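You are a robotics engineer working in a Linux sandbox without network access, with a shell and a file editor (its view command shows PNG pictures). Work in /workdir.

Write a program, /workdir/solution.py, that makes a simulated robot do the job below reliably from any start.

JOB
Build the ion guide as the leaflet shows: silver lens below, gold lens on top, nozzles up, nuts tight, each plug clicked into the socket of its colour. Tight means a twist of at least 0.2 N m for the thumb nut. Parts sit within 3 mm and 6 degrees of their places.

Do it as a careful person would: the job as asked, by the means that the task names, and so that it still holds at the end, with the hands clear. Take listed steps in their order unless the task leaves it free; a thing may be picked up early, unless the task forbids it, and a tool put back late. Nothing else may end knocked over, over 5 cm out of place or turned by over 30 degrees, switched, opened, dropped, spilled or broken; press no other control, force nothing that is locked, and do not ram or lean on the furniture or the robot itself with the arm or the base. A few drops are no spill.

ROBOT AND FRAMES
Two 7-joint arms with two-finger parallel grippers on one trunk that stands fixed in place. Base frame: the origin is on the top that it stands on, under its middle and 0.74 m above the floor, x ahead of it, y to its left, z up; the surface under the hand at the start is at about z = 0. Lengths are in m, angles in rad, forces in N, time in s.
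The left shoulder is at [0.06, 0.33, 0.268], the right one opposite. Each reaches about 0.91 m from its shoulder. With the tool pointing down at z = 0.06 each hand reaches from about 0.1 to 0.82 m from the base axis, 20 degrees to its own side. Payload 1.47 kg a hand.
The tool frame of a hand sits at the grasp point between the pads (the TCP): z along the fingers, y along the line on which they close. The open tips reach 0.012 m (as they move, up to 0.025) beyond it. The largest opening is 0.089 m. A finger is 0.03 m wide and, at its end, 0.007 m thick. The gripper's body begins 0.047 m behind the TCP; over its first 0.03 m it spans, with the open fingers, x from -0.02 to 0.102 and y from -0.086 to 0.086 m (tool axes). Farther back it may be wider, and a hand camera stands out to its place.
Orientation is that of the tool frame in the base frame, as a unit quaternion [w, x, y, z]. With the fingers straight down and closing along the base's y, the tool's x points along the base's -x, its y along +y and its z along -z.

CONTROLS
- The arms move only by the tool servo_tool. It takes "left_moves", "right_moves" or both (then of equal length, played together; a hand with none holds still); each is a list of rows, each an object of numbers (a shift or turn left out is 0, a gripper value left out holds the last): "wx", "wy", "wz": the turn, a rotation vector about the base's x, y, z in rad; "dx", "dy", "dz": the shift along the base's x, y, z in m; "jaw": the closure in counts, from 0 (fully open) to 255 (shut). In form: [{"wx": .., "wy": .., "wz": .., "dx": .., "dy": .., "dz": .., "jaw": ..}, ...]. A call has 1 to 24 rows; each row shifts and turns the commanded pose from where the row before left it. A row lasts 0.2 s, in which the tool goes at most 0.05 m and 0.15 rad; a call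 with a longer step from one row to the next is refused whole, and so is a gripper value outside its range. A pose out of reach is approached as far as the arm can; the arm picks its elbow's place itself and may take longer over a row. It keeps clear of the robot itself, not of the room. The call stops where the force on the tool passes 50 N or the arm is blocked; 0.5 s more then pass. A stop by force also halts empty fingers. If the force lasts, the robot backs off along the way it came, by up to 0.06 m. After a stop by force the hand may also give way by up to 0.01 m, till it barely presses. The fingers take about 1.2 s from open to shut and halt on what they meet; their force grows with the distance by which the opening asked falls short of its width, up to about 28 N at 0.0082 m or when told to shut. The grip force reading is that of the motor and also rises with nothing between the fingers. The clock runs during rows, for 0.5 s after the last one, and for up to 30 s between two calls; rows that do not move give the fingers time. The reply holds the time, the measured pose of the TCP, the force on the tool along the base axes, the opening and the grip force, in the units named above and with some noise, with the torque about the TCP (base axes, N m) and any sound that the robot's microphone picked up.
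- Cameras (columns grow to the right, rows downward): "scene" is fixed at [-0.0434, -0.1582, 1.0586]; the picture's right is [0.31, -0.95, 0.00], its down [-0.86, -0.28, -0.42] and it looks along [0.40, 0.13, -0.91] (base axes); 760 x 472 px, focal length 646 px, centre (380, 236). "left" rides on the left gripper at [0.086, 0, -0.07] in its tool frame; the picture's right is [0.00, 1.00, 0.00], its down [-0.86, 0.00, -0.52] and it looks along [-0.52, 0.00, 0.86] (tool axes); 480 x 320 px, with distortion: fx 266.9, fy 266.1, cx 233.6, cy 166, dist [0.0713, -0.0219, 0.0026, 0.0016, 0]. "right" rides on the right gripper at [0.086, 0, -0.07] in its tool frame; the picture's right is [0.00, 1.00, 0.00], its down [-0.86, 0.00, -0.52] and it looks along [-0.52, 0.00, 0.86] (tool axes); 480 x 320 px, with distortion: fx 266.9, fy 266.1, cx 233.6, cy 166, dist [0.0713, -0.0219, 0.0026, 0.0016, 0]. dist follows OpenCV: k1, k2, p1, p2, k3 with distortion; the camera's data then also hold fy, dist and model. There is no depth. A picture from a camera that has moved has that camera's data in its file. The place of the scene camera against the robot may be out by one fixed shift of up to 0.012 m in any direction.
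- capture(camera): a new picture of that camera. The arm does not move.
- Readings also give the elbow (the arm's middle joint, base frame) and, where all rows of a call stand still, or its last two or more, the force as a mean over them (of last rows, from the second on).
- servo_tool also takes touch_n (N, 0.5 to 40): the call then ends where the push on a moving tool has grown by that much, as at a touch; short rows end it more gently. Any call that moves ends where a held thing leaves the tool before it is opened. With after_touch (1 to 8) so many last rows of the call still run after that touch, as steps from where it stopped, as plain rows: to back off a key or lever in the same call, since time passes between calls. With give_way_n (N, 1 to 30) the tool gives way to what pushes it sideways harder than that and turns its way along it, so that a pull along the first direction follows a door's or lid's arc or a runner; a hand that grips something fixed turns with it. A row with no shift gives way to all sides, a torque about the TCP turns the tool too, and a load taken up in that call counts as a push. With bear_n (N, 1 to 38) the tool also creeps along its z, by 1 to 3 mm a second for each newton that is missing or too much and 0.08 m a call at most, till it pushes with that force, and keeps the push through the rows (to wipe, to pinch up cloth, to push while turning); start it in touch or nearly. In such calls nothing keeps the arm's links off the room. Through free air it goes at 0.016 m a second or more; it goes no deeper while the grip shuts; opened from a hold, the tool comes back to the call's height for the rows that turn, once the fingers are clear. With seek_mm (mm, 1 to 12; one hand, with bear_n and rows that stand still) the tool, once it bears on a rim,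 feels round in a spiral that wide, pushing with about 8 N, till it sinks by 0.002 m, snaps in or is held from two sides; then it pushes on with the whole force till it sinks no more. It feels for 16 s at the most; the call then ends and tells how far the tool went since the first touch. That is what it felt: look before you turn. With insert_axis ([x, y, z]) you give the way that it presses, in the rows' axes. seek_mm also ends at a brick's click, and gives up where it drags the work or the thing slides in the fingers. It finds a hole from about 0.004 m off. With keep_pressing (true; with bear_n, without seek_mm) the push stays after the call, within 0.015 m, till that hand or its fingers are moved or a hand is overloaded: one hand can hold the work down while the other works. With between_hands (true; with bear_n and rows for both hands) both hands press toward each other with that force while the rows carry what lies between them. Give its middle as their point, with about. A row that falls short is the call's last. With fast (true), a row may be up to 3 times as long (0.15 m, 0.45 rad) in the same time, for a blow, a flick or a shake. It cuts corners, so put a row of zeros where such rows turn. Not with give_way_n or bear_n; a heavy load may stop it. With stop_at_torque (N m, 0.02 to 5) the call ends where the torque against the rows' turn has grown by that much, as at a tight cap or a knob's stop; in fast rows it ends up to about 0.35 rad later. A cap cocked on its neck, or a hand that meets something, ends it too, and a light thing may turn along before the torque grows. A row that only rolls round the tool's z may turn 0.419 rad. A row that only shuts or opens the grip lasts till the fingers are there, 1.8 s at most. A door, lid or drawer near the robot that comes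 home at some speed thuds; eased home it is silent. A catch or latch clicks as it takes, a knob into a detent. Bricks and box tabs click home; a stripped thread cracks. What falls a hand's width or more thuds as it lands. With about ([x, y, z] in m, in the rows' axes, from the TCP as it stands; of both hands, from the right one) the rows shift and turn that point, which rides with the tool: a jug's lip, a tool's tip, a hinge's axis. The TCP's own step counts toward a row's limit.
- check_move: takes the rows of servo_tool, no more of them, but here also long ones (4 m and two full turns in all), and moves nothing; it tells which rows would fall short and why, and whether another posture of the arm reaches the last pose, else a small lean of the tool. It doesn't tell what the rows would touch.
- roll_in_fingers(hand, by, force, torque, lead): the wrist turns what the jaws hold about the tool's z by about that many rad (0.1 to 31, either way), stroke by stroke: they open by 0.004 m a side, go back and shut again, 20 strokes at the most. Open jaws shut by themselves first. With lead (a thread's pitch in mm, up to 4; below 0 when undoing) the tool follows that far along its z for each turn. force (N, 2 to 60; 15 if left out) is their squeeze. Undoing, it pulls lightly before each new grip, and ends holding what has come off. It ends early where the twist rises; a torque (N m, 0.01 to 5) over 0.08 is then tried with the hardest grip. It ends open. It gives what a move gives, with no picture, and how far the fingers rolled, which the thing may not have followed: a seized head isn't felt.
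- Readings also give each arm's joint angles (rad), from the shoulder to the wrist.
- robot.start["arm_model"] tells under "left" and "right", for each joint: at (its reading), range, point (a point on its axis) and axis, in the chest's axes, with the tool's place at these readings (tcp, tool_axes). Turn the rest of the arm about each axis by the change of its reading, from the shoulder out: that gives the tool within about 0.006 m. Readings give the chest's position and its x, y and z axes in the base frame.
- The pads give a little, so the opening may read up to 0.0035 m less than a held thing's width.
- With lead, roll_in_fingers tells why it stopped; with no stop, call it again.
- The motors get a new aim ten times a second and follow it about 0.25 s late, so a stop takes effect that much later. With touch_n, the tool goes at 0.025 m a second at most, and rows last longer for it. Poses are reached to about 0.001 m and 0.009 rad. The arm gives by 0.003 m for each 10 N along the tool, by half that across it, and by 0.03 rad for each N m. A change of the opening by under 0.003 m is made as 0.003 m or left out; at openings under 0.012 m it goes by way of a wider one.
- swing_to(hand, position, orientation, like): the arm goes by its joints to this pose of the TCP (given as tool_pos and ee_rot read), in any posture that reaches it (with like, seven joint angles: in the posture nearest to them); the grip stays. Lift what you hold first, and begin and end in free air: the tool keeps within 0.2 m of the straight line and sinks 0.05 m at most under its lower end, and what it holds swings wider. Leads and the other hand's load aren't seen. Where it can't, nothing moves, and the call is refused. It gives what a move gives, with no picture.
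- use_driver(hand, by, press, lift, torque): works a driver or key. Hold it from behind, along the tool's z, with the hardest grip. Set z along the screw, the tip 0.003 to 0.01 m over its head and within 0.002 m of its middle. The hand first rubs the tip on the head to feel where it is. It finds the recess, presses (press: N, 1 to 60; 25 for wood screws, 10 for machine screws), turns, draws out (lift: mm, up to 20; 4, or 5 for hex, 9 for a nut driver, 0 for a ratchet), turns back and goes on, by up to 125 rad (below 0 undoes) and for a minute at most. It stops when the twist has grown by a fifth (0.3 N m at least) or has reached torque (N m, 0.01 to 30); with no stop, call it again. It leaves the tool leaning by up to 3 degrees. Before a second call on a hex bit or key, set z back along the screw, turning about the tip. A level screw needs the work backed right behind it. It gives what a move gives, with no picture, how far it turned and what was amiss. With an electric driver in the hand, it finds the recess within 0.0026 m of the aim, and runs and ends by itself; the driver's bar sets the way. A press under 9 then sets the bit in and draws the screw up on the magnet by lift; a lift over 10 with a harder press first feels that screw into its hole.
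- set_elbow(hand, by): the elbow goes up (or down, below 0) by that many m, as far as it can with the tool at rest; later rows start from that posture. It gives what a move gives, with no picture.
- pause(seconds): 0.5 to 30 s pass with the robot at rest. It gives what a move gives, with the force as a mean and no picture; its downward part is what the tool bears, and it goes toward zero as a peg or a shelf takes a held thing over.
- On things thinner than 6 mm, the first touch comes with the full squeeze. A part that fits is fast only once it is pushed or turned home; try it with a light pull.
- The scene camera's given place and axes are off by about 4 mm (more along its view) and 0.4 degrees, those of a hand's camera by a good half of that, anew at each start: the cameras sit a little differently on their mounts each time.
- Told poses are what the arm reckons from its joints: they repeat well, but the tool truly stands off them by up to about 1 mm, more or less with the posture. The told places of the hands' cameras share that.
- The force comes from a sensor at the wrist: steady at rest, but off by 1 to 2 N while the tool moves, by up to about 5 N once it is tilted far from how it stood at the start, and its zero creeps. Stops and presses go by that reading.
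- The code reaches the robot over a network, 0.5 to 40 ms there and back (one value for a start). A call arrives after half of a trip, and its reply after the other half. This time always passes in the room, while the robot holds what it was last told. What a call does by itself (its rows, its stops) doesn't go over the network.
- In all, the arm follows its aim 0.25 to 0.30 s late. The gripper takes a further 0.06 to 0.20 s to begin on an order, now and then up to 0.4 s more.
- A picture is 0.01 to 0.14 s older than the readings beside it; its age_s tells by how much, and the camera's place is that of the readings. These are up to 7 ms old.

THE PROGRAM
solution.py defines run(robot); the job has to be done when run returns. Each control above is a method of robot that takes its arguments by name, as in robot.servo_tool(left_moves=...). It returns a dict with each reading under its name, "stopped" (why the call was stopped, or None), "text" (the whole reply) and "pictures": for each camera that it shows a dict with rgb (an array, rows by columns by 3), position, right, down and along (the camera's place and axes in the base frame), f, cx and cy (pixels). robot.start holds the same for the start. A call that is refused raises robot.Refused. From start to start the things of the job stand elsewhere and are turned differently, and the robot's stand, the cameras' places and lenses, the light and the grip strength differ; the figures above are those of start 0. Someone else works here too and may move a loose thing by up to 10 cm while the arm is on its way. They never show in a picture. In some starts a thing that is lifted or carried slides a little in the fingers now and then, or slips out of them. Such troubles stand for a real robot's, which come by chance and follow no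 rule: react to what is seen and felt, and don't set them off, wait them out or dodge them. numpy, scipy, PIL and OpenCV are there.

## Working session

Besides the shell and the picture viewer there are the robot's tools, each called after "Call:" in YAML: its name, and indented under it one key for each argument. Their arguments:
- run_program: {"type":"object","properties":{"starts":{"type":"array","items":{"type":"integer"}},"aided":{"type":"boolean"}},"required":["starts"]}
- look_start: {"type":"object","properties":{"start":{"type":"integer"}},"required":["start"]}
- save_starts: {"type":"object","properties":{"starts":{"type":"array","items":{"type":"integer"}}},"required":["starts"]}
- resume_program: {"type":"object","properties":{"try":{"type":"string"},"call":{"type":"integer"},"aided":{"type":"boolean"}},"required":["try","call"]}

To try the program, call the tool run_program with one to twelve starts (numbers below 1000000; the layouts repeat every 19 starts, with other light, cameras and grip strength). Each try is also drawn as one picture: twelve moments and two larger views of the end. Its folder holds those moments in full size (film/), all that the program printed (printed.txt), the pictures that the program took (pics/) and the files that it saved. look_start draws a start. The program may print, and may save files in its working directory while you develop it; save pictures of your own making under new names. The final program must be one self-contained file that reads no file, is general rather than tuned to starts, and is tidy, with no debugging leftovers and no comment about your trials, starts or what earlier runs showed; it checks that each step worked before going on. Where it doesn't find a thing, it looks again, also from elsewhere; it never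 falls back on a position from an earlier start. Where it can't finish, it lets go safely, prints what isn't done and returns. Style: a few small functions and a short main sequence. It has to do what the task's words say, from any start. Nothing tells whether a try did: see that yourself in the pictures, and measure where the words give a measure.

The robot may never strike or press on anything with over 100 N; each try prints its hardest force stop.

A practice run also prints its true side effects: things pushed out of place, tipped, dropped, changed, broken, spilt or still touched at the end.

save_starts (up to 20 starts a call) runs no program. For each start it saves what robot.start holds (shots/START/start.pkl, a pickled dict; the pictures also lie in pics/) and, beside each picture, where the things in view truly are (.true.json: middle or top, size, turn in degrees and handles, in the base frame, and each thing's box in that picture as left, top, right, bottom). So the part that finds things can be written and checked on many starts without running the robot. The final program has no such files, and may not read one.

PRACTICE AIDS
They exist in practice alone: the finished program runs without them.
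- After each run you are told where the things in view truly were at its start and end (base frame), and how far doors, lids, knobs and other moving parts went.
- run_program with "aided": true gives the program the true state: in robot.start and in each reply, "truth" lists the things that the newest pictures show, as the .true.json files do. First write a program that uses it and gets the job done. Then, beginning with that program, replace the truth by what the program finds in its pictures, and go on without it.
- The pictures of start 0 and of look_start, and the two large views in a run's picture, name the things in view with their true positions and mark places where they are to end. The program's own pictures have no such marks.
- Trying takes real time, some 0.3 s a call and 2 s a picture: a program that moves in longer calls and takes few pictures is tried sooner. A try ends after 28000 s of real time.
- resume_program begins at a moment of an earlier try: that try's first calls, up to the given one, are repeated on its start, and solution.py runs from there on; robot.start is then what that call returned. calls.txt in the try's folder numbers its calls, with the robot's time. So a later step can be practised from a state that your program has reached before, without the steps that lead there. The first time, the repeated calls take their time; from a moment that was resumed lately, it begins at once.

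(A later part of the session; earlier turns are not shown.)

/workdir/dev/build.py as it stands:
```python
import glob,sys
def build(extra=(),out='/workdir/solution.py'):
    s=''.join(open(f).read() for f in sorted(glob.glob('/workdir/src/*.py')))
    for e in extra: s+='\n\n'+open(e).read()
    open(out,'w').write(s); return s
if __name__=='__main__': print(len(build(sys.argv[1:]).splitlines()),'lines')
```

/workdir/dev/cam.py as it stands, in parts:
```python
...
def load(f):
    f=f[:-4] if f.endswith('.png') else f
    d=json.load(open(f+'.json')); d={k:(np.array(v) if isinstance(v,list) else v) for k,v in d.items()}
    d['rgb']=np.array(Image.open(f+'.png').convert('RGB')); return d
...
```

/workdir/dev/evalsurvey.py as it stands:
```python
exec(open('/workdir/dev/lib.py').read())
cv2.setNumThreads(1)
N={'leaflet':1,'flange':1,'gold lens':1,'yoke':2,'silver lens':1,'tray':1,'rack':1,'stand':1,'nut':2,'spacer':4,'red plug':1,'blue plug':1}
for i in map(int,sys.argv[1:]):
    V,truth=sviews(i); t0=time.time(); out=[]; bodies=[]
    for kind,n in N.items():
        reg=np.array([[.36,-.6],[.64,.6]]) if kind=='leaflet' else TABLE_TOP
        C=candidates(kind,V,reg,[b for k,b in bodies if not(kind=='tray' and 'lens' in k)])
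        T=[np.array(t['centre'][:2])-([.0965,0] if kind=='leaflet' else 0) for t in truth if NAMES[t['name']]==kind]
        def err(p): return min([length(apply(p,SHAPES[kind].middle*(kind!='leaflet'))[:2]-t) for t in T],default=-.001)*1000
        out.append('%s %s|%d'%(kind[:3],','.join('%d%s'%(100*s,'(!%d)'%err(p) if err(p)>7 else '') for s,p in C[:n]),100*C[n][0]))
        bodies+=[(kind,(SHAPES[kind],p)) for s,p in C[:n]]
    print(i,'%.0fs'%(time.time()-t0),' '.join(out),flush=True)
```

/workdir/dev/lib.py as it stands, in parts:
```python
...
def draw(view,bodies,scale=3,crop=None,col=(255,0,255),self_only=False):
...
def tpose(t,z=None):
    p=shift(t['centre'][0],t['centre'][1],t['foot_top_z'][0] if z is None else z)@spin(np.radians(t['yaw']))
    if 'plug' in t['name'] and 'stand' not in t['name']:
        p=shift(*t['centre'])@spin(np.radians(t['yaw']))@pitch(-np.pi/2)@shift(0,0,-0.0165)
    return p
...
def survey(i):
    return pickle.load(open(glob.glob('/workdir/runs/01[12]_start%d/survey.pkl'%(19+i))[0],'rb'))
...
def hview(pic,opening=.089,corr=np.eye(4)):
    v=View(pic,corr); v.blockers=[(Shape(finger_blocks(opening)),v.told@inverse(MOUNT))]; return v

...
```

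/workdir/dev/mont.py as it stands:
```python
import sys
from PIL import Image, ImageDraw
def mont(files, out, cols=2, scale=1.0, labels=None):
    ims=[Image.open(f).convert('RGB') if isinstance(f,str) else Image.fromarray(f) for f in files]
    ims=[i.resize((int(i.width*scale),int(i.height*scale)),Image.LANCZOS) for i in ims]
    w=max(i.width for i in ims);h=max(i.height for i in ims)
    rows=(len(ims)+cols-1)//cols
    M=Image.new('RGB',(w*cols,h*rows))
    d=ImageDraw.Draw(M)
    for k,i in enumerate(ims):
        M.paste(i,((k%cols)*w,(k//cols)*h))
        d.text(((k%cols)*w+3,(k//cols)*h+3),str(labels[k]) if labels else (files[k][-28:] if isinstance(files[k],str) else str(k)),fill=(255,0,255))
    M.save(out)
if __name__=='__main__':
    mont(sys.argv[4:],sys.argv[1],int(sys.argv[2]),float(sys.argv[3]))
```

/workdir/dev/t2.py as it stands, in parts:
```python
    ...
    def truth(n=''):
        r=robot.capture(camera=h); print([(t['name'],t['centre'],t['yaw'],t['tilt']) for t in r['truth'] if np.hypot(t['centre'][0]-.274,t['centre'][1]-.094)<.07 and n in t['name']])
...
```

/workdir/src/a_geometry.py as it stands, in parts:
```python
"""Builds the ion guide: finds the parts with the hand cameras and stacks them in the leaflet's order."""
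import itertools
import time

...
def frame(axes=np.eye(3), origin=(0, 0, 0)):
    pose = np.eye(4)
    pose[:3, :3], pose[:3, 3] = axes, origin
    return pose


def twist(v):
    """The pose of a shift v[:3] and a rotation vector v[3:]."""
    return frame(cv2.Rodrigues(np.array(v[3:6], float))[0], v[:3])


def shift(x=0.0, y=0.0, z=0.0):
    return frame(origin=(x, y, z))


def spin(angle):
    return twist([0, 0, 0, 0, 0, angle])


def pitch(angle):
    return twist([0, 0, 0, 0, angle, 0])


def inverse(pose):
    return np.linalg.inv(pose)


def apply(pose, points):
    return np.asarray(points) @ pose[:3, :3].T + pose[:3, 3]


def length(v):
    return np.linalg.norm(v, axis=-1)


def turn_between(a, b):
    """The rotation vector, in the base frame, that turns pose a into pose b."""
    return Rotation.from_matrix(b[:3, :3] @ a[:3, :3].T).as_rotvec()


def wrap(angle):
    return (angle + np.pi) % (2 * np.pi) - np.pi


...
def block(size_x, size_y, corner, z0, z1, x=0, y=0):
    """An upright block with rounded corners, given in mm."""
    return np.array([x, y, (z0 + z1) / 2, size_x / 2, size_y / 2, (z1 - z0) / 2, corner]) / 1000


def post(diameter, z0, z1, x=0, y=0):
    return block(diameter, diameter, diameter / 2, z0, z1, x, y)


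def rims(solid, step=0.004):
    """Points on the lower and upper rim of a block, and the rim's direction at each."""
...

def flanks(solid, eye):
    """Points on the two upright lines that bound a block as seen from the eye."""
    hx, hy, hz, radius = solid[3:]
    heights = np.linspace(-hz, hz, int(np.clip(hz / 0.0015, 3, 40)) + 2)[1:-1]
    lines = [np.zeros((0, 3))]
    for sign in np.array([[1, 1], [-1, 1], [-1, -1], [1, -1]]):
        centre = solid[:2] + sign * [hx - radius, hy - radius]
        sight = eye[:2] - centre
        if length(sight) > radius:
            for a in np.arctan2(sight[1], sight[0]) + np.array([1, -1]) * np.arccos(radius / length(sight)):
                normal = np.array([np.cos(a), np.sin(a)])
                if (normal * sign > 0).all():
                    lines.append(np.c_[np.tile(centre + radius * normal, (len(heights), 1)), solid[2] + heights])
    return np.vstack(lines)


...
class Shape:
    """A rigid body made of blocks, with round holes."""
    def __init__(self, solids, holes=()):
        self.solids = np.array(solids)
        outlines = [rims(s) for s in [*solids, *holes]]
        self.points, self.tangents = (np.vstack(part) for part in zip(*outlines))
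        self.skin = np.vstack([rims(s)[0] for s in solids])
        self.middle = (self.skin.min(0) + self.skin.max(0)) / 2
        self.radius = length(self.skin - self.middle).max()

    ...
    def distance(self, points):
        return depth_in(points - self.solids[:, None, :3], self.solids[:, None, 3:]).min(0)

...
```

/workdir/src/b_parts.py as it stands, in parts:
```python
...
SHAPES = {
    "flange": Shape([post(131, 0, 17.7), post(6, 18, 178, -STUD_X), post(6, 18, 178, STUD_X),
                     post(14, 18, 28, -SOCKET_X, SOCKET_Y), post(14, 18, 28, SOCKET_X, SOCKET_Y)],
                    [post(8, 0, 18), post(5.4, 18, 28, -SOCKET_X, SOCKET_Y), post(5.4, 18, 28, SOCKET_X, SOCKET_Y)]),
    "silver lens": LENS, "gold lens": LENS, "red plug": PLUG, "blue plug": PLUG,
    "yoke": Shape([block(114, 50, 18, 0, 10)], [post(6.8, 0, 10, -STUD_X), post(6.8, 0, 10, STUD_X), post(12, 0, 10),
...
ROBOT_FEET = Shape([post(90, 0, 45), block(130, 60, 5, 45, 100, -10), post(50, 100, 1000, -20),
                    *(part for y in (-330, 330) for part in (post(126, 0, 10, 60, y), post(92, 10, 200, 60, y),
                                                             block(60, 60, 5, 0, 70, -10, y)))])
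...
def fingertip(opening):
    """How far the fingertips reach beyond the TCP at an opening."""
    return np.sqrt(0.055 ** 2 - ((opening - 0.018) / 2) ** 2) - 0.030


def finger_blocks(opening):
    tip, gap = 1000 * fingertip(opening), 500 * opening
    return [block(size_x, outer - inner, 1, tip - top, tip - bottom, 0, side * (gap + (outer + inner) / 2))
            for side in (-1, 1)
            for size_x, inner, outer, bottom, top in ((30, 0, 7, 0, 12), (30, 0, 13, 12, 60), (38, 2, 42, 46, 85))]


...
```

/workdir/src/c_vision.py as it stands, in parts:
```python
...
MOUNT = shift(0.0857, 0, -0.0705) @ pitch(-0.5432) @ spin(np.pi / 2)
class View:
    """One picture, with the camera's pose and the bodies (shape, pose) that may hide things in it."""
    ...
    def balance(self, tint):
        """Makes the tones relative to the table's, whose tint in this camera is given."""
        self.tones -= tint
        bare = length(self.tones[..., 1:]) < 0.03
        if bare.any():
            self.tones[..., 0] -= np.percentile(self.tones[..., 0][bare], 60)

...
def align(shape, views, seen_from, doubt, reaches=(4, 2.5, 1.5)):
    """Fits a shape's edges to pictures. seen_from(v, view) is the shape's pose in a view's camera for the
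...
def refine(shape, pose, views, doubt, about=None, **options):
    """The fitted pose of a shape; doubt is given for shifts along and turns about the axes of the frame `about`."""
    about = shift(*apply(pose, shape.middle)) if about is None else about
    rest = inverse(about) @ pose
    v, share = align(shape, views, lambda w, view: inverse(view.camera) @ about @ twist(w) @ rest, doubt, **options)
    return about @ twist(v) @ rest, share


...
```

```bash
cd /workdir && python - <<'E'
import pickle,numpy as np,itertools
L=pickle.load(open('runs/013_start7/log.pkl','rb'))
for tag,g in itertools.groupby(L,key=lambda e:e[0]):
    g=list(g); print(tag,' '.join('(%.1f %.1f %.1f)'%tuple((np.array(e[2])-e[1])*1000) for e in g))
for e in L[1:14]: print(e[2],e[3],e[4])
E
```

```text
swing (-0.3 -0.2 0.4)
pause (-0.3 -0.1 0.3)
x (-0.5 -0.1 0.3) (0.4 0.1 0.3) (0.1 0.1 0.3) (-0.1 0.1 0.3) (-0.3 0.1 0.3) (-0.5 0.1 0.3) (0.4 0.3 0.2) (0.1 0.3 0.2) (-0.1 0.3 0.2) (-0.3 0.3 0.2) (-0.5 0.3 0.2) (0.3 0.2 0.3) (0.2 0.2 0.4) (0.0 0.2 0.3) (-0.2 0.2 0.3) (-0.4 0.2 0.4)
-x (-0.2 0.2 0.3) (0.0 0.2 0.4) (0.2 0.2 0.3) (0.4 0.2 0.4) (0.6 0.2 0.4) (-0.4 0.0 0.2) (-0.2 0.0 0.2) (0.0 0.1 0.2) (0.2 0.1 0.2) (0.4 0.1 0.2) (-0.3 0.0 0.3) (0.0 0.0 0.3)
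y (0.0 -0.3 0.3) (0.0 -0.6 0.3) (-0.1 0.3 -0.1) (-0.1 -0.1 0.0) (-0.1 -0.4 -0.1) (-0.3 0.5 -0.1) (-0.3 0.1 0.0) (-0.3 -0.2 0.0) (-0.5 0.3 0.3) (-0.5 -0.0 0.4) (-0.5 -0.3 0.4) (-0.5 -0.6 0.4)
ob (0.1 0.1 -0.1) (-0.2 0.1 -0.2) (-0.3 -0.1 -0.4) (-0.4 -0.2 -0.3) (-0.3 -0.2 -0.4) (-0.2 -0.2 -0.4) (0.3 0.5 -0.5) (0.0 0.2 -0.6) (0.3 0.7 0.0) (0.0 0.4 -0.1)
ob0 (-0.2 -0.4 -0.6) (-0.2 -0.5 -0.6) (0.2 -0.2 -0.5) (0.2 -0.1 0.2) (0.1 0.1 -0.5) (0.0 -0.1 0.3) (0.2 0.1 0.1) (-0.2 -0.1 -0.1) (0.2 0.1 -0.2) (0.2 0.2 -0.3)
obs (0.0 0.1 -0.4) (0.1 -0.1 0.3) (0.1 0.1 0.3) (0.1 0.1 0.2) (-0.2 -0.2 0.0) (0.2 0.1 -0.2) (0.0 -0.0 -0.2) (-0.2 -0.0 -0.3) (-0.1 0.1 -0.5) (-0.3 -0.0 -0.6)
z (-0.4 -0.2 -0.3) (0.6 -0.0 -0.5) (0.4 -0.2 -0.6) (0.1 -0.4 -0.4) (-0.3 0.4 -0.2) (0.4 0.2 -0.2) (0.1 -0.1 0.1) (-0.1 -0.3 -0.1) (-0.3 -0.6 -0.1) (-0.3 0.3 -0.5)
rnd (-0.5 -0.0 0.0) (0.4 0.1 -0.5) (-0.3 -0.2 0.2) (-0.1 0.3 -0.6) (-0.0 -0.0 0.0) (-0.2 -0.0 0.6) (0.1 0.1 -0.5) (0.5 -0.3 0.2) (-0.0 0.2 0.3) (0.0 0.3 -0.4) (0.2 0.6 -0.3) (-0.1 0.3 -0.3) (0.3 0.1 0.0) (-0.0 0.0 -0.1) (-0.1 0.2 0.2) (0.4 0.7 0.1)
[0.2997, 0.0499, 0.2603] [0.001, -0.001, 1.0, 0.0] [0.988, -0.365, -0.11, 2.309, -0.044, 1.196, -2.239]
[0.2997, 0.0499, 0.2603] [0.001, -0.001, 1.0, 0.0] [0.988, -0.365, -0.11, 2.309, -0.044, 1.196, -2.239]
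[0.3008, 0.0501, 0.2603] [0.001, -0.001, 1.0, 0.0] [0.988, -0.363, -0.112, 2.307, -0.044, 1.194, -2.241]
[0.3007, 0.0501, 0.2603] [0.001, -0.001, 1.0, 0.0] [0.988, -0.363, -0.112, 2.307, -0.044, 1.194, -2.241]
[0.3007, 0.0501, 0.2603] [0.001, -0.001, 1.0, 0.0] [0.988, -0.363, -0.112, 2.307, -0.044, 1.194, -2.241]
[0.3007, 0.0501, 0.2603] [0.001, -0.001, 1.0, 0.0] [0.988, -0.363, -0.112, 2.307, -0.044, 1.194, -2.241]
[0.3007, 0.0501, 0.2603] [0.001, -0.001, 1.0, 0.0] [0.988, -0.363, -0.112, 2.307, -0.044, 1.194, -2.241]
[0.3018, 0.0503, 0.2602] [0.001, -0.001, 1.0, 0.0] [0.986, -0.361, -0.112, 2.306, -0.044, 1.194, -2.243]
[0.3017, 0.0503, 0.2602] [0.001, -0.001, 1.0, 0.0] [0.986, -0.361, -0.112, 2.306, -0.044, 1.194, -2.243]
[0.3017, 0.0503, 0.2602] [0.001, -0.001, 1.0, 0.0] [0.986, -0.361, -0.112, 2.306, -0.044, 1.194, -2.243]
[0.3017, 0.0503, 0.2602] [0.001, -0.001, 1.0, 0.0] [0.986, -0.361, -0.112, 2.306, -0.044, 1.194, -2.243]
[0.3017, 0.0503, 0.2602] [0.001, -0.001, 1.0, 0.0] [0.986, -0.361, -0.112, 2.306, -0.044, 1.194, -2.243]
[0.3027, 0.0502, 0.2603] [0.001, -0.001, 1.0, 0.0] [0.986, -0.36, -0.113, 2.304, -0.044, 1.194, -2.244]
```

```bash
cd /workdir
python - <<'E'
s=open('/workdir/src/a_geometry.py').read()
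s=s.replace('''def flanks(solid, eye):''','''def skin(solid):
    """Points on a block's rims and on eight upright lines between them."""
    points = rims(solid)[0]
    feet = np.array_split(points, 2)[0][::len(points) // 16]
    return np.vstack([points, *(feet + [0, 0, z] for z in np.arange(0.008, 2 * solid[5], 0.008))])


def flanks(solid, eye):''')
s=s.replace("self.skin = np.vstack([rims(s)[0] for s in solids])","self.skin = np.vstack([skin(s) for s in solids])")
s+='''

def clearance(shape, pose, bodies, enough=0.03):
    """How far a shape stays from the bodies (shape, pose), up to `enough`."""
    gap = enough
    for other, place in bodies:
        relative = inverse(place) @ pose
        if length(apply(relative, shape.middle) - other.middle) < shape.radius + other.radius + gap:
            for a, b, a_to_b in ((shape, other, relative), (other, shape, inverse(relative))):
                points = apply(a_to_b, a.skin)
                near = points[(np.abs(points - b.middle) < b.extent + gap).all(1)]
                gap = b.distance(near).min(initial=gap)
    return gap
'''
s=s.replace('''        self.radius = length(''','''        self.extent = self.skin.max(0) - self.middle
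        self.radius = length(''')
open('/workdir/src/a_geometry.py','w').write(s)
s=open('/workdir/src/b_parts.py').read()
i=s.index('def finger_blocks')
s=s[:i]+'''@functools.lru_cache(maxsize=None)
def fingers(opening_mm):
    tip, gap = 1000 * fingertip(opening_mm / 1000), opening_mm / 2
    return Shape([block(size_x, outer - inner, 1, tip - top, tip - bottom, 0, side * (gap + (outer + inner) / 2))
                  for side in (-1, 1) for size_x, inner, outer, bottom, top in
                  ((30, 0, 7, 0, 12), (30, 0, 13, 12, 60), (38, 2, 42, 46, 85))])


HAND = Shape([block(54, 108, 10, -81, -47, 5), block(98, 108, 10, -150, -81, -8), post(96, -215, -150),
              block(52, 14, 1, -126, -82, 58), block(44, 36, 1, -100, -62, 91)])
'''
open('/workdir/src/b_parts.py','w').write(s)
s=open('/workdir/src/a_geometry.py').read().replace('import itertools\nimport time','import functools\nimport itertools\nimport time')
open('/workdir/src/a_geometry.py','w').write(s)
s=open('/workdir/dev/lib.py').read().replace('Shape(finger_blocks(opening))','fingers(round(opening*1000))')
open('/workdir/dev/lib.py','w').write(s)
E
cat > src/d_arm.py <<'E'


# ---------------------------------------------------------------- the arms

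DOWN = pitch(np.pi)
WIDE_OPEN = 0.0885
TRAVEL_HEIGHT = 0.27


class Setback(Exception):
    """A step did not work; it may be tried again."""


class Dropped(Setback):
    """The held part has left the fingers."""


def pointing(place, yaw, tilt=0.0):
    """A tool pose: the fingers point down, turned by yaw and then tilted about the line on which they close."""
    return shift(*place) @ spin(yaw) @ pitch(tilt) @ DOWN


class Arm:
    """One arm: its kinematics, the pose that it was last sent to, its readings and its camera."""

    def __init__(self, robot, side):
        self.robot, self.side, self.sign = robot, side, 1 if side == "left" else -1
        model = robot.start["arm_model"][side]
        chest = frame(np.transpose(robot.start["chest axes"]), robot.start["chest position"])
        self.zero, self.limits = np.array(model["at"]), np.array(model["range"]) + [0.06, -0.06]
        self.pivots, self.axes = apply(chest, model["point"]), np.array(model["axis"]) @ chest[:3, :3].T
        self.tool = chest @ frame(Rotation.from_matrix(np.transpose(model["tool_axes"])).as_matrix(), model["tcp"])
        self.correction, self.tint, self.load = np.eye(4), None, None
        self.note(robot.start)
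        self.aim = self.pose

    def note(self, reply):
        w, *xyz = reply[f"{self.side}_ee_rot"]
        self.pose = frame(Rotation.from_quat([*xyz, w]).as_matrix(), reply[f"{self.side}_tool_pos"])
        self.joints = np.array(reply[f"{self.side}_joint angles"])
        self.opening = reply[f"{self.side}_opening"]
        self.force = np.array(reply[f"{self.side}_contact_force"])
        self.torque = np.array(reply[f"{self.side}_ft_torque"])
        self.report, self.stopped = reply.get("text") or "", reply.get("stopped")

    def forward(self, joints):
        """Tool poses, joint places and joint axes for rows of joint angles."""
        pose, pivots, axes = np.tile(np.eye(4), (len(joints), 1, 1)), [], []
        for pivot, axis, angles in zip(self.pivots, self.axes, (joints - self.zero).T):
            pivots.append(pose[:, :3, :3] @ pivot + pose[:, :3, 3])
            axes.append(pose[:, :3, :3] @ axis)
            step = np.tile(np.eye(4), (len(joints), 1, 1))
            step[:, :3, :3] = Rotation.from_rotvec(np.outer(angles, axis)).as_matrix()
            step[:, :3, 3] = pivot - step[:, :3, :3] @ pivot
            pose = pose @ step
        return pose @ self.tool, np.stack(pivots, 1), np.stack(axes, 1)

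    def solve(self, targets, joints, free_roll=False):
        """Joint angles near the given ones for each target pose, and how freely the arm moves there (0: no reach)."""
        for _ in range(40 if free_roll else 15):
            poses, pivots, axes = self.forward(joints)
            turn = Rotation.from_matrix(targets[:, :3, :3] @ poses[:, :3, :3].transpose(0, 2, 1)).as_rotvec()
            error = np.c_[targets[:, :3, 3] - poses[:, :3, 3], 0.3 * turn]
            slopes = np.concatenate([np.cross(axes, poses[:, None, :3, 3] - pivots), 0.3 * axes], 2)
            square = slopes.transpose(0, 2, 1) @ slopes
            if length(error).max() < 0.0005:
                break
            step = (slopes @ np.linalg.solve(square + 2e-4 * np.eye(6), error[..., None]))[..., 0]
            joints = joints + step * 0.4 / np.maximum(np.abs(step).max(1, keepdims=True), 0.4)
            joints[:, :6] = np.clip(joints[:, :6], *self.limits[:6].T)
        if free_roll:
            joints[:, 6] = wrap(joints[:, 6])
        reached = (length(error) < 0.001) & (np.abs(joints[:, 6]) < self.limits[6, 1] - 0.1)
        return joints, reached * np.sqrt(np.abs(np.linalg.eigvalsh(square)[:, 0]))

    def seeds(self, targets, swivel=0.0):
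        """Postures to start from: the arm faces the wrist's place, with its elbow up or swung aside."""
        wrists = targets[:, :3, 3] - 0.25 * targets[:, :3, 2] - self.pivots[0]
        facing = np.sign(self.axes[0, 2]) * np.arctan2(wrists[:, 1], wrists[:, 0])
        return np.array([[angle + swivel, 0.6 * abs(swivel) - 0.2, -swivel, 1.9, 0, 1.2, 0] for angle in facing])

    def links(self, joints):
        """Points along the middle of the arm from the shoulder to the wrist, for rows of joint angles."""
        pivots = self.forward(joints)[1][:, [1, 3, 4, 6]]
        share = np.linspace(0.2, 1, 5)[:, None, None, None]
        return (pivots[:, :-1] + share * np.diff(pivots, axis=1)).reshape(-1, 3)

    def command(self, control, **arguments):
        self.note(getattr(self.robot, control)(**arguments))
        if self.stopped:
            self.aim = self.pose
        if self.load and "left the tool" in self.report:
            raise Dropped(f"the {self.load.kind} slipped out of the fingers")

    def rows(self, start, target, stride):
        offset, turn = target[:3, 3] - start[:3, 3], turn_between(start, target)
        rolling = length(offset) < 1e-6 and length(np.cross(turn, start[:3, 2])) < 1e-4
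        count = int(max(length(offset) / stride, length(turn) / (0.41 if rolling else 0.14))) + 1
        return [dict(zip(("dx", "dy", "dz", "wx", "wy", "wz"), (np.r_[offset, turn] / count).tolist()))] * count

    def move(self, *targets, stride=0.045, **options):
        """Takes the tool along straight lines through the poses; tells whether it went all the way."""
        start = self.aim
        rows = [row for a, b in zip([start, *targets], targets) for row in self.rows(a, b, stride)]
        self.aim = targets[-1]
        for first in range(0, len(rows), 24):
            self.command("servo_tool", **{f"{self.side}_moves": rows[first:first + 24]}, **options)
            if self.stopped:
                return False
        return length(self.pose[:3, 3] - self.aim[:3, 3]) < 0.004 and length(turn_between(self.pose, self.aim)) < 0.04

    def swing(self, target, joints):
        x, y, z, w = Rotation.from_matrix(target[:3, :3]).as_quat().tolist()
        try:
            self.command("swing_to", hand=self.side, position=target[:3, 3].tolist(), orientation=[w, x, y, z],
                         like=joints.tolist())
        except self.robot.Refused:
            return False
        if not self.stopped:
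            self.aim = target
        return not self.stopped

    def set_jaws(self, opening):
        closure = int(np.clip(round((WIDE_OPEN - opening) / 0.000346), 0, 255))
        self.command("servo_tool", **{f"{self.side}_moves": [{"jaw": closure}]})

    def look(self):
        picture = self.robot.capture(camera=self.side)["pictures"][self.side]
        view = View(picture, self.correction, [(ROBOT_FEET, np.eye(4))])
        view.tool = view.told @ inverse(MOUNT)
        view.blockers.append((fingers(round(1000 * self.opening)), view.tool))
        if self.tint is not None:
            view.balance(self.tint)
        return view
E
cat > /tmp/exp.py <<'E'
def run(robot):
    import pickle
    arms=[Arm(robot,s) for s in('right','left')]; log={}; truth={}
    def note(r):
        for t in r.get('truth',[]): truth[(t['name'],tuple(t['centre']))]=t
    note(robot.start)
    def go(a,P):
        q,ok=a.solve(P[None],a.seeds(P[None]),True)
        r=a.swing(P,q[0])
        if not r or not ok[0]: print('swing failed',ok,r)
    def at(a,az,r,tilt,turn=0):
        z=np.radians(az); go(a,pointing([.06+r*np.cos(z),a.sign*(.33+r*np.sin(z)),.33],a.sign*(z+turn)+np.pi,tilt))
    def cap(a,tag,wait=True):
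        if wait: a.move(a.aim)
        r=robot.capture(camera=a.side); note(r); log.setdefault((a.side,tag),[]).append((a.pose,a.opening,r['pictures'][a.side]))
    for a in arms:
        a.move(shift(z=.34-a.aim[2,3])@a.aim); at(a,45,.3,0)
    note(robot.capture(camera='scene'))
    for a in arms:
        for v in ((90,0.24,0.05),(38,0.38,0.3),(-5,0.43,0.45),(-38,0.47,0.45),(-35,0.28,0.1),(-68,0.22,0.0),(-55,0.27,0.2,1.0),(20,0.27,0.05)):
            at(a,*v); cap(a,'survey')
        f=[t for t in truth.values() if t['name']=='guide flange'][0]; c=np.array([*f['centre'][:2],.23])
        az=np.arctan2(c[1]-a.sign*.33,c[0]-.06)+np.pi
        go(a,pointing(c+[0,0,.04],az-2.36))
        a.move(pointing(c,az-2.36)); cap(a,'cal',False)
        for k in (-.79,.79,2.36):
            a.move(pointing(c,az+k)); cap(a,'cal',False)
        for d,k,t in (((0,.06,.0),1.57,0),((0,-.06,0),0,0),((0,0,-.02),0,-.4),((0,0,.02),0,.4)):
            P=pointing(c,az+k)@shift(d[0],d[1],0); P=shift(z=d[2])@P@pitch(t)@shift(x=.12*t)
            a.move(P); cap(a,'cal',False)
        a.move(pointing(c+[0,0,.05],az))
        for w in (.05,.017,0): a.set_jaws(w); cap(a,'fingers',False)
        a.set_jaws(1); at(a,45,.3,0)
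    pickle.dump((log,list(truth.values())),open('cal.pkl','wb'))
E
python dev/build.py /tmp/exp.py
```

```text
624 lines
```

Call:
run_program:
  starts: [31,24,36,30]
  aided: true

```text
start 31: the program ran to its end; ended at 107 s after 105 calls; force stops 0; side effects: none; picture: runs/014_start31/film.png
truly, at the start (base frame, m): guide flange middle [0.306, -0.089, 0.089], turned -175.0 degrees; entrance lens middle [0.278, 0.102, 0.021], turned -85.0 degrees; exit lens middle [0.358, 0.108, 0.021], turned -85.0 degrees; rod yoke middle [0.148, -0.048, 0.005], turned 178.0 degrees; rod yoke middle [0.225, -0.274, 0.005], turned -118.0 degrees; lens spacer middle [0.172, 0.089, 0.006], turned 67.0 degrees; lens spacer middle [0.266, 0.298, 0.006], turned 90.0 degrees; lens spacer middle [0.507, 0.189, 0.006], turned 165.0 degrees; pole rod middle [0.402, -0.22, 0.057], turned -73.0 degrees; pole rod middle [0.415, -0.264, 0.057], turned -73.0 degrees; pole rod middle [0.428, -0.308, 0.057], turned -73.0 degrees; pole rod middle [0.442, -0.352, 0.057], turned -73.0 degrees; thumb nut middle [0.191, -0.157, 0.01], turned 144.0 degrees; thumb nut middle [0.442, -0.465, 0.01], turned 179.0 degrees; red shorting plug middle [0.341, -0.297, 0.007], turned 38.0 degrees; blue shorting plug middle [0.171, 0.015, 0.007], turned -146.0 degrees
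truly, at the end (base frame, m): guide flange middle [0.306, -0.089, 0.089], turned -175.0 degrees; entrance lens middle [0.278, 0.102, 0.021], turned -85.0 degrees; exit lens middle [0.358, 0.108, 0.021], turned -85.0 degrees; rod yoke middle [0.148, -0.048, 0.005], turned 178.0 degrees; rod yoke middle [0.225, -0.274, 0.005], turned -118.0 degrees; lens spacer middle [0.266, 0.298, 0.006], turned 90.0 degrees; lens spacer middle [0.507, 0.189, 0.006], turned 165.0 degrees; lens spacer middle [0.095, 0.073, 0.006], turned 73.0 degrees; pole rod middle [0.402, -0.22, 0.057], turned -73.0 degrees; pole rod middle [0.415, -0.264, 0.057], turned -73.0 degrees; pole rod middle [0.428, -0.308, 0.057], turned -73.0 degrees; pole rod middle [0.442, -0.352, 0.057], turned -73.0 degrees; thumb nut middle [0.191, -0.157, 0.01], turned 144.0 degrees; thumb nut middle [0.442, -0.465, 0.01], turned 179.0 degrees; red shorting plug middle [0.341, -0.297, 0.007], turned 38.0 degrees; blue shorting plug middle [0.171, 0.015, 0.007], turned -146.0 degrees

start 24: the program ran to its end; ended at 107 s after 105 calls; force stops 0; side effects: none; picture: runs/014_start24/film.png
truly, at the start (base frame, m): guide flange middle [0.341, -0.126, 0.089], turned 78.0 degrees; entrance lens middle [0.249, 0.14, 0.021], turned -96.0 degrees; exit lens middle [0.328, 0.131, 0.021], turned -96.0 degrees; rod yoke middle [0.026, 0.127, 0.005], turned 108.0 degrees; rod yoke middle [0.121, -0.085, 0.005], turned 59.0 degrees; lens spacer middle [0.24, 0.005, 0.006], turned 99.0 degrees; lens spacer middle [0.408, 0.196, 0.006], turned 22.0 degrees; pole rod middle [0.375, -0.247, 0.057], turned -91.0 degrees; pole rod middle [0.374, -0.293, 0.057], turned -91.0 degrees; pole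 rod middle [0.373, -0.339, 0.057], turned -91.0 degrees; pole rod middle [0.372, -0.385, 0.057], turned -91.0 degrees; thumb nut middle [0.388, -0.545, 0.01], turned -74.0 degrees; thumb nut middle [0.074, -0.237, 0.01], turned 87.0 degrees; red shorting plug middle [0.344, -0.447, 0.007], turned -84.0 degrees; blue shorting plug middle [0.412, -0.455, 0.007], turned -51.0 degrees; ion guide leaflet middle [0.563, -0.152, 0.133], turned -91.0 degrees
truly, at the end (base frame, m): guide flange middle [0.341, -0.126, 0.089], turned 78.0 degrees; entrance lens middle [0.249, 0.14, 0.021], turned -96.0 degrees; exit lens middle [0.328, 0.131, 0.021], turned -96.0 degrees; rod yoke middle [0.026, 0.127, 0.005], turned 108.0 degrees; rod yoke middle [0.121, -0.085, 0.005], turned 59.0 degrees; lens spacer middle [0.216, 0.238, 0.006], turned -171.0 degrees; lens spacer middle [0.24, 0.005, 0.006], turned 99.0 degrees; lens spacer middle [0.408, 0.196, 0.006], turned 22.0 degrees; pole rod middle [0.375, -0.247, 0.057], turned -91.0 degrees; pole rod middle [0.374, -0.293, 0.057], turned -91.0 degrees; pole rod middle [0.373, -0.339, 0.057], turned -91.0 degrees; pole rod middle [0.372, -0.385, 0.057], turned -91.0 degrees; thumb nut middle [0.388, -0.545, 0.01], turned -74.0 degrees; thumb nut middle [0.074, -0.237, 0.01], turned 87.0 degrees; red shorting plug middle [0.344, -0.447, 0.007], turned -84.0 degrees; blue shorting plug middle [0.412, -0.455, 0.007], turned -51.0 degrees

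start 36: the program ran to its end; ended at 107 s after 105 calls; force stops 0; side effects: none; picture: runs/014_start36/film.png
truly, at the start (base frame, m): guide flange middle [0.402, -0.115, 0.089], turned 170.0 degrees; entrance lens middle [0.347, 0.088, 0.021], turned -104.0 degrees; exit lens middle [0.425, 0.069, 0.021], turned -104.0 degrees; rod yoke middle [0.361, 0.293, 0.005], turned 22.0 degrees; rod yoke middle [0.08, -0.179, 0.005], turned 114.0 degrees; lens spacer middle [0.172, 0.356, 0.006], turned -159.0 degrees; lens spacer middle [0.073, 0.223, 0.006], turned -139.0 degrees; lens spacer middle [0.243, 0.201, 0.006], turned 145.0 degrees; lens spacer middle [0.211, 0.111, 0.006], turned -159.0 degrees; pole rod middle [0.403, -0.234, 0.057], turned -93.0 degrees; pole rod middle [0.4, -0.28, 0.057], turned -93.0 degrees; pole rod middle [0.398, -0.326, 0.057], turned -93.0 degrees; pole rod middle [0.395, -0.372, 0.057], turned -93.0 degrees; thumb nut middle [0.279, -0.313, 0.01], turned -60.0 degrees; thumb nut middle [0.205, -0.172, 0.01], turned -107.0 degrees; red shorting plug middle [0.466, -0.337, 0.007], turned -139.0 degrees
truly, at the end (base frame, m): guide flange middle [0.402, -0.115, 0.089], turned 170.0 degrees; entrance lens middle [0.347, 0.088, 0.021], turned -104.0 degrees; exit lens middle [0.425, 0.069, 0.021], turned -104.0 degrees; rod yoke middle [0.361, 0.293, 0.005], turned 22.0 degrees; rod yoke middle [0.08, -0.179, 0.005], turned 114.0 degrees; lens spacer middle [0.172, 0.356, 0.006], turned -159.0 degrees; lens spacer middle [0.073, 0.223, 0.006], turned -139.0 degrees; lens spacer middle [0.243, 0.201, 0.006], turned 145.0 degrees; lens spacer middle [0.211, 0.111, 0.006], turned -159.0 degrees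; pole rod middle [0.403, -0.234, 0.057], turned -93.0 degrees; pole rod middle [0.4, -0.28, 0.057], turned -93.0 degrees; pole rod middle [0.398, -0.326, 0.057], turned -93.0 degrees; pole rod middle [0.395, -0.372, 0.057], turned -93.0 degrees; thumb nut middle [0.279, -0.313, 0.01], turned -60.0 degrees; thumb nut middle [0.205, -0.172, 0.01], turned -107.0 degrees; red shorting plug middle [0.466, -0.337, 0.007], turned -139.0 degrees

start 30: the program ran to its end; ended at 103 s after 105 calls; force stops 0; side effects: none; picture: runs/014_start30/film.png
truly, at the start (base frame, m): guide flange middle [0.243, 0.049, 0.089], turned -6.0 degrees; entrance lens middle [0.334, 0.252, 0.021], turned -111.0 degrees; exit lens middle [0.409, 0.224, 0.021], turned -111.0 degrees; rod yoke middle [0.095, 0.194, 0.005], turned -82.0 degrees; rod yoke middle [0.103, -0.156, 0.005], turned -98.0 degrees; lens spacer middle [0.351, 0.363, 0.006], turned 77.0 degrees; lens spacer middle [0.239, 0.287, 0.006], turned -51.0 degrees; lens spacer middle [0.464, 0.432, 0.006], turned 108.0 degrees; lens spacer middle [0.221, 0.378, 0.006], turned -174.0 degrees; pole rod middle [0.403, -0.025, 0.057], turned -98.0 degrees; pole rod middle [0.397, -0.071, 0.057], turned -98.0 degrees; pole rod middle [0.39, -0.116, 0.057], turned -98.0 degrees; pole rod middle [0.383, -0.162, 0.057], turned -98.0 degrees; thumb nut middle [0.095, -0.001, 0.01], turned 168.0 degrees; thumb nut middle [0.271, -0.373, 0.01], turned 20.0 degrees; red shorting plug middle [0.51, -0.19, 0.007], turned -153.0 degrees
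truly, at the end (base frame, m): guide flange middle [0.243, 0.049, 0.089], turned -6.0 degrees; entrance lens middle [0.334, 0.252, 0.021], turned -111.0 degrees; exit lens middle [0.409, 0.224, 0.021], turned -111.0 degrees; rod yoke middle [0.095, 0.194, 0.005], turned -82.0 degrees; rod yoke middle [0.103, -0.156, 0.005], turned -98.0 degrees; lens spacer middle [0.351, 0.363, 0.006], turned 77.0 degrees; lens spacer middle [0.239, 0.287, 0.006], turned -51.0 degrees; lens spacer middle [0.464, 0.432, 0.006], turned 108.0 degrees; lens spacer middle [0.221, 0.378, 0.006], turned -174.0 degrees; pole rod middle [0.403, -0.025, 0.057], turned -98.0 degrees; pole rod middle [0.397, -0.071, 0.057], turned -98.0 degrees; pole rod middle [0.39, -0.116, 0.057], turned -98.0 degrees; pole rod middle [0.383, -0.162, 0.057], turned -98.0 degrees; thumb nut middle [0.095, -0.001, 0.01], turned 168.0 degrees; thumb nut middle [0.271, -0.373, 0.01], turned 20.0 degrees; red shorting plug middle [0.51, -0.19, 0.007], turned -153.0 degrees
```

```bash
cd /workdir && cat > /tmp/a.py <<'E'
exec(open('/workdir/dev/lib.py').read())
F=SHAPES['flange']; ims=[]
def cal(V,P):
    def seen(w,v): return inverse(v.told@twist(w[:6]))@P@twist([w[6],w[7],w[8],0,0,w[9]])
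    for v in V: v.camera=v.told
    w,s=align(F,V,seen,[.002]*3+[.004]*3+[.005,.005,.0002,.05],reaches=(6,4,2.5,1.5,1.2))
    return w,s
for st in (31,24,36,30):
    log,truth=pickle.load(open('runs/014_start%d/cal.pkl'%st,'rb')); P=tpose([t for t in truth if t['name']=='guide flange'][0])
    for h in('right','left'):
        V=[hview(p[2]) for p in log[h,'cal']]
        print(st,h)
        for sub in ((0,1,2,3,4,5,6,7),(0,1,2,3,4,5),(0,1,2,3),(0,2,5,6,7)):
            w,s=cal([V[k] for k in sub],P); print('  ',len(sub),(w*1000).round(1),round(s,2))
        w,s=cal(V,P); Q=P@twist([w[6],w[7],w[8],0,0,w[9]]); E=[]
        for v in V:
            v.camera=v.told@twist(w[:6]); p,s=refine(F,Q,[v],[.003,.003,.0003,.001,.001,.02],reaches=(2,1.5)); E.append(np.r_[(p[:3,3]-Q[:3,3])[:2],turn_between(Q,p)[2]]*1000)
        print('   per-view',np.array(E).T.round(1).tolist())
        for pose,o,pic in [log[h,'cal'][0]]+log[h,'fingers']:
            v=View(pic,twist(w[:6])); T=v.told@inverse(MOUNT); tip=1000*fingertip(o); g=500*o
            sh=Shape([block(30,7,.5,tip-12,tip,0,s*(g+3.5)) for s in(-1,1)]+[block(30,13,.5,tip-35,tip-12,0,s*(g+6.5)) for s in(-1,1)])
            p,s=refine(sh,T,[v],[.003,.003,1e-5,1e-5,1e-5,1e-5],about=T,reaches=(4,2,1.5)); print('   f',o,((inverse(T)@p)[:2,3]*1000).round(1),round(s,2),end='')
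            if st==31 and h=='left': ims.append(draw(v,[(sh,T)],2))
        print()
mont(ims,'dev/m1.png',2)
E
python /tmp/a.py
```

```text
31 right
   8 [ 1.   3.  -4.   1.   4.4  0.1  0.8 -1.1  0.1 -7. ] 0.78
   6 [ 1.1  2.9 -3.8  1.   4.   0.6  0.8 -1.1 -0.  -7.3] 0.77
   4 [ 1.1  3.1 -3.7  1.6  3.7  1.6  0.8 -1.2 -0.  -8.6] 0.78
   5 [ 1.   3.1 -3.9  1.   4.4 -1.3  0.8 -1.1  0.1 -8.5] 0.76
   per-view [[-0.1, -0.2, 0.0, 0.2, -0.0, 0.0, -0.4, 0.1], [-0.1, 0.2, 0.1, 0.1, -0.1, -0.2, -0.5, 0.1], [-2.7, -3.2, -0.7, 2.6, 3.4, -0.2, -5.2, -4.5]]
   f 0.0888 [ 0.2 -0.1] 0.17   f 0.05 [ 0.4 -0.1] 0.24   f 0.0166 [ 0.8 -0.2] 0.33   f 0.0 [-1.6  0.9] 0.24
31 left
   8 [-1.3  1.4 -8.  -4.6  4.8 -1.   0.2  0.  -0.2 -5.9] 0.81
   6 [ -0.8   1.6  -8.1  -4.1   2.6   1.8   0.2  -0.1  -0.1 -10.4] 0.82
   4 [ -0.9   1.6  -8.1  -4.4   2.8   2.    0.2  -0.1  -0.1 -10. ] 0.8
   5 [-1.4  1.8 -7.8 -4.2  5.3 -2.3  0.3 -0.2 -0.2 -5.2] 0.83
   per-view [[-0.2, 0.1, -0.1, 0.1, -0.3, 0.0, -0.1, 0.1], [0.3, 0.0, 0.3, -0.4, -0.1, 0.0, -0.5, -0.1], [1.7, -0.6, -2.3, -3.2, -0.3, -1.2, -3.0, -0.2]]
   f 0.0888 [ 0.2 -0.1] 0.26   f 0.05 [ 0.2 -0.1] 0.27   f 0.0166 [0.9 0.1] 0.34   f 0.0 [-2.  -1.1] 0.45
24 right
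   8 [-0.  -0.7 -5.1  1.9  5.  -1.7 -0.3  0.4  0.  -9.4] 0.76
   6 [-0.1 -0.4 -4.8  3.4  5.6 -3.1 -0.1  0.4 -0.  -8.6] 0.77
   4 [  0.4  -0.2  -4.7   4.1   2.8   1.7  -0.1   0.4  -0.  -13.2] 0.74
   5 [-0.2 -0.7 -5.2  1.8  5.2 -1.3 -0.4  0.5  0.  -8.5] 0.8
   per-view [[-0.3, 0.6, -0.3, 0.5, -0.1, -0.2, -0.1, 0.1], [0.1, 0.3, 0.1, -0.1, 0.1, -0.2, -1.4, -0.2], [-1.4, 4.8, 0.8, -1.8, 0.2, -2.3, 6.7, -0.8]]
   f 0.0888 [ 0.3 -0.1] 0.2   f 0.05 [ 0.2 -0.1] 0.2   f 0.0166 [ 1.7 -0.1] 0.25   f 0.0 [-2.   0.9] 0.18
24 left
   8 [ -0.   -1.6  -4.6  -2.5  -0.1   3.2   0.5  -0.2   0.3 -11.2] 0.65
   6 [  0.7  -2.2  -3.9  -2.6  -4.2  10.2   0.6  -0.1  -0.  -21.4] 0.65
   4 [  0.3  -0.8  -3.1   1.5  -0.2  -0.8   0.8  -0.3  -0.  -10.6] 0.74
   5 [  0.4  -1.2  -4.6  -1.8  -0.7   1.8   0.5   0.2   0.3 -10.5] 0.69
   per-view [[-0.5, 0.0, 0.3, 0.4, -1.5, -0.5, -0.9, 0.3], [-0.0, 0.0, 0.7, 0.1, -0.4, 0.2, 0.4, -0.5], [-1.2, 0.8, -0.9, 4.6, -2.7, 1.9, -14.2, 2.6]]
   f 0.0888 [ 0.8 -0.6] 0.2   f 0.05 [ 1.  -0.5] 0.25   f 0.0166 [-0.6 -0.4] 0.23   f 0.0 [0.1 0.6] 0.36
36 right
   8 [ 2.7  1.9 -0.7  3.3  0.9  1.  -0.2  0.5  0.3  2.1] 0.78
   6 [ 3.2  1.7 -0.   4.1 -1.5  4.6 -0.1  0.5 -0.  -2.9] 0.79
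   4 [ 2.8  1.9 -0.1  4.3  1.1 -0.5 -0.1  0.4 -0.   2.5] 0.82
   5 [ 2.6  2.  -0.8  2.7  1.1 -0.9 -0.2  0.5  0.2  2.1] 0.8
   per-view [[-0.3, -0.2, -0.1, 0.3, -0.2, 0.1, 0.0, 0.5], [-0.1, 0.2, 0.2, -0.2, -0.7, -0.2, -0.6, 0.5], [-2.0, -0.2, 2.9, -4.4, 4.7, -1.1, -9.5, -4.6]]
   f 0.0888 [0.4 0. ] 0.23   f 0.05 [ 0.2 -0. ] 0.19   f 0.0168 [-1.6 -0.3] 0.31   f 0.0 [-2.  -0.7] 0.18
36 left
   8 [ 1.1  2.  -0.8  2.1 -1.1  0.7  0.2  0.2 -0.1  1.3] 0.74
   6 [ 1.6  2.1 -1.   2.4 -4.   4.6  0.3  0.2 -0.  -3.9] 0.75
   4 [ 1.   2.2 -1.2  1.9 -0.6 -1.   0.2  0.1 -0.   3.2] 0.75
   5 [ 1.2  2.3 -0.5  2.5 -1.1 -0.6  0.4  0.2 -0.   1. ] 0.79
   per-view [[-0.2, 0.0, 0.0, 0.5, -0.5, -0.4, 0.1, 0.2], [-0.0, 0.2, 0.2, 0.2, -0.2, -0.3, -0.2, 0.2], [-1.5, -0.7, -0.3, 0.4, -2.1, -1.7, -0.4, 0.9]]
   f 0.0888 [ 0.5 -0. ] 0.25   f 0.05 [0.3 0.1] 0.27   f 0.0168 [0.7 0. ] 0.35   f 0.0 [-0.7 -0.8] 0.27
30 right
   8 [-1.3  0.   1.3  3.   1.1 -3.   0.5 -1.1  0.2  4.9] 0.75
   6 [-1.5 -0.   1.7  3.3  2.5 -4.6  0.5 -1.1  0.   7. ] 0.76
   4 [-1.1 -0.2  1.3  2.9 -0.5  0.2  0.5 -1.1  0.   1.2] 0.79
   5 [-1.2  0.1  1.1  3.2  0.3 -2.4  0.6 -1.1  0.2  1.5] 0.79
   per-view [[-0.0, -0.3, 0.4, 0.1, -0.6, 0.3, -0.1, 0.5], [0.0, 0.1, -0.2, 0.0, -0.0, 0.1, -0.2, 0.2], [-2.2, 0.8, -2.5, -1.1, -4.2, -4.8, -0.0, -4.9]]
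   f 0.0888 [0.4 0.2] 0.18   f 0.0502 [0.  0.2] 0.25   f 0.0168 [1.  0.2] 0.33   f 0.0 [-2.1 -0.8] 0.19
30 left
   8 [ 1.   0.3 -4.5  1.9  4.7  1.8  0.7  0.7 -0.   3.7] 0.71
   6 [ 1.2  0.3 -4.4  2.2  4.2  1.9  0.7  0.8 -0.   2. ] 0.76
   4 [ 0.8  1.  -4.3  3.9  5.1  3.2  0.8  0.7 -0.   0.6] 0.78
   5 [ 1.  -0.4 -5.6 -1.1  4.2  0.8  0.8  0.6  0.   5.7] 0.71
   per-view [[0.4, 0.0, 0.3, 0.0, -0.2, 0.1, -0.2, 0.1], [0.1, -0.3, -0.3, 0.1, 0.0, 0.2, -0.0, -1.8], [-1.7, 1.3, -1.0, -7.5, 1.2, -1.0, 0.1, -2.2]]
   f 0.0888 [ 0.3 -0.2] 0.17   f 0.0502 [ 0.3 -0.2] 0.26   f 0.0168 [ 1.1 -0.2] 0.31   f 0.0 [-2.3  0.6] 0.25
```

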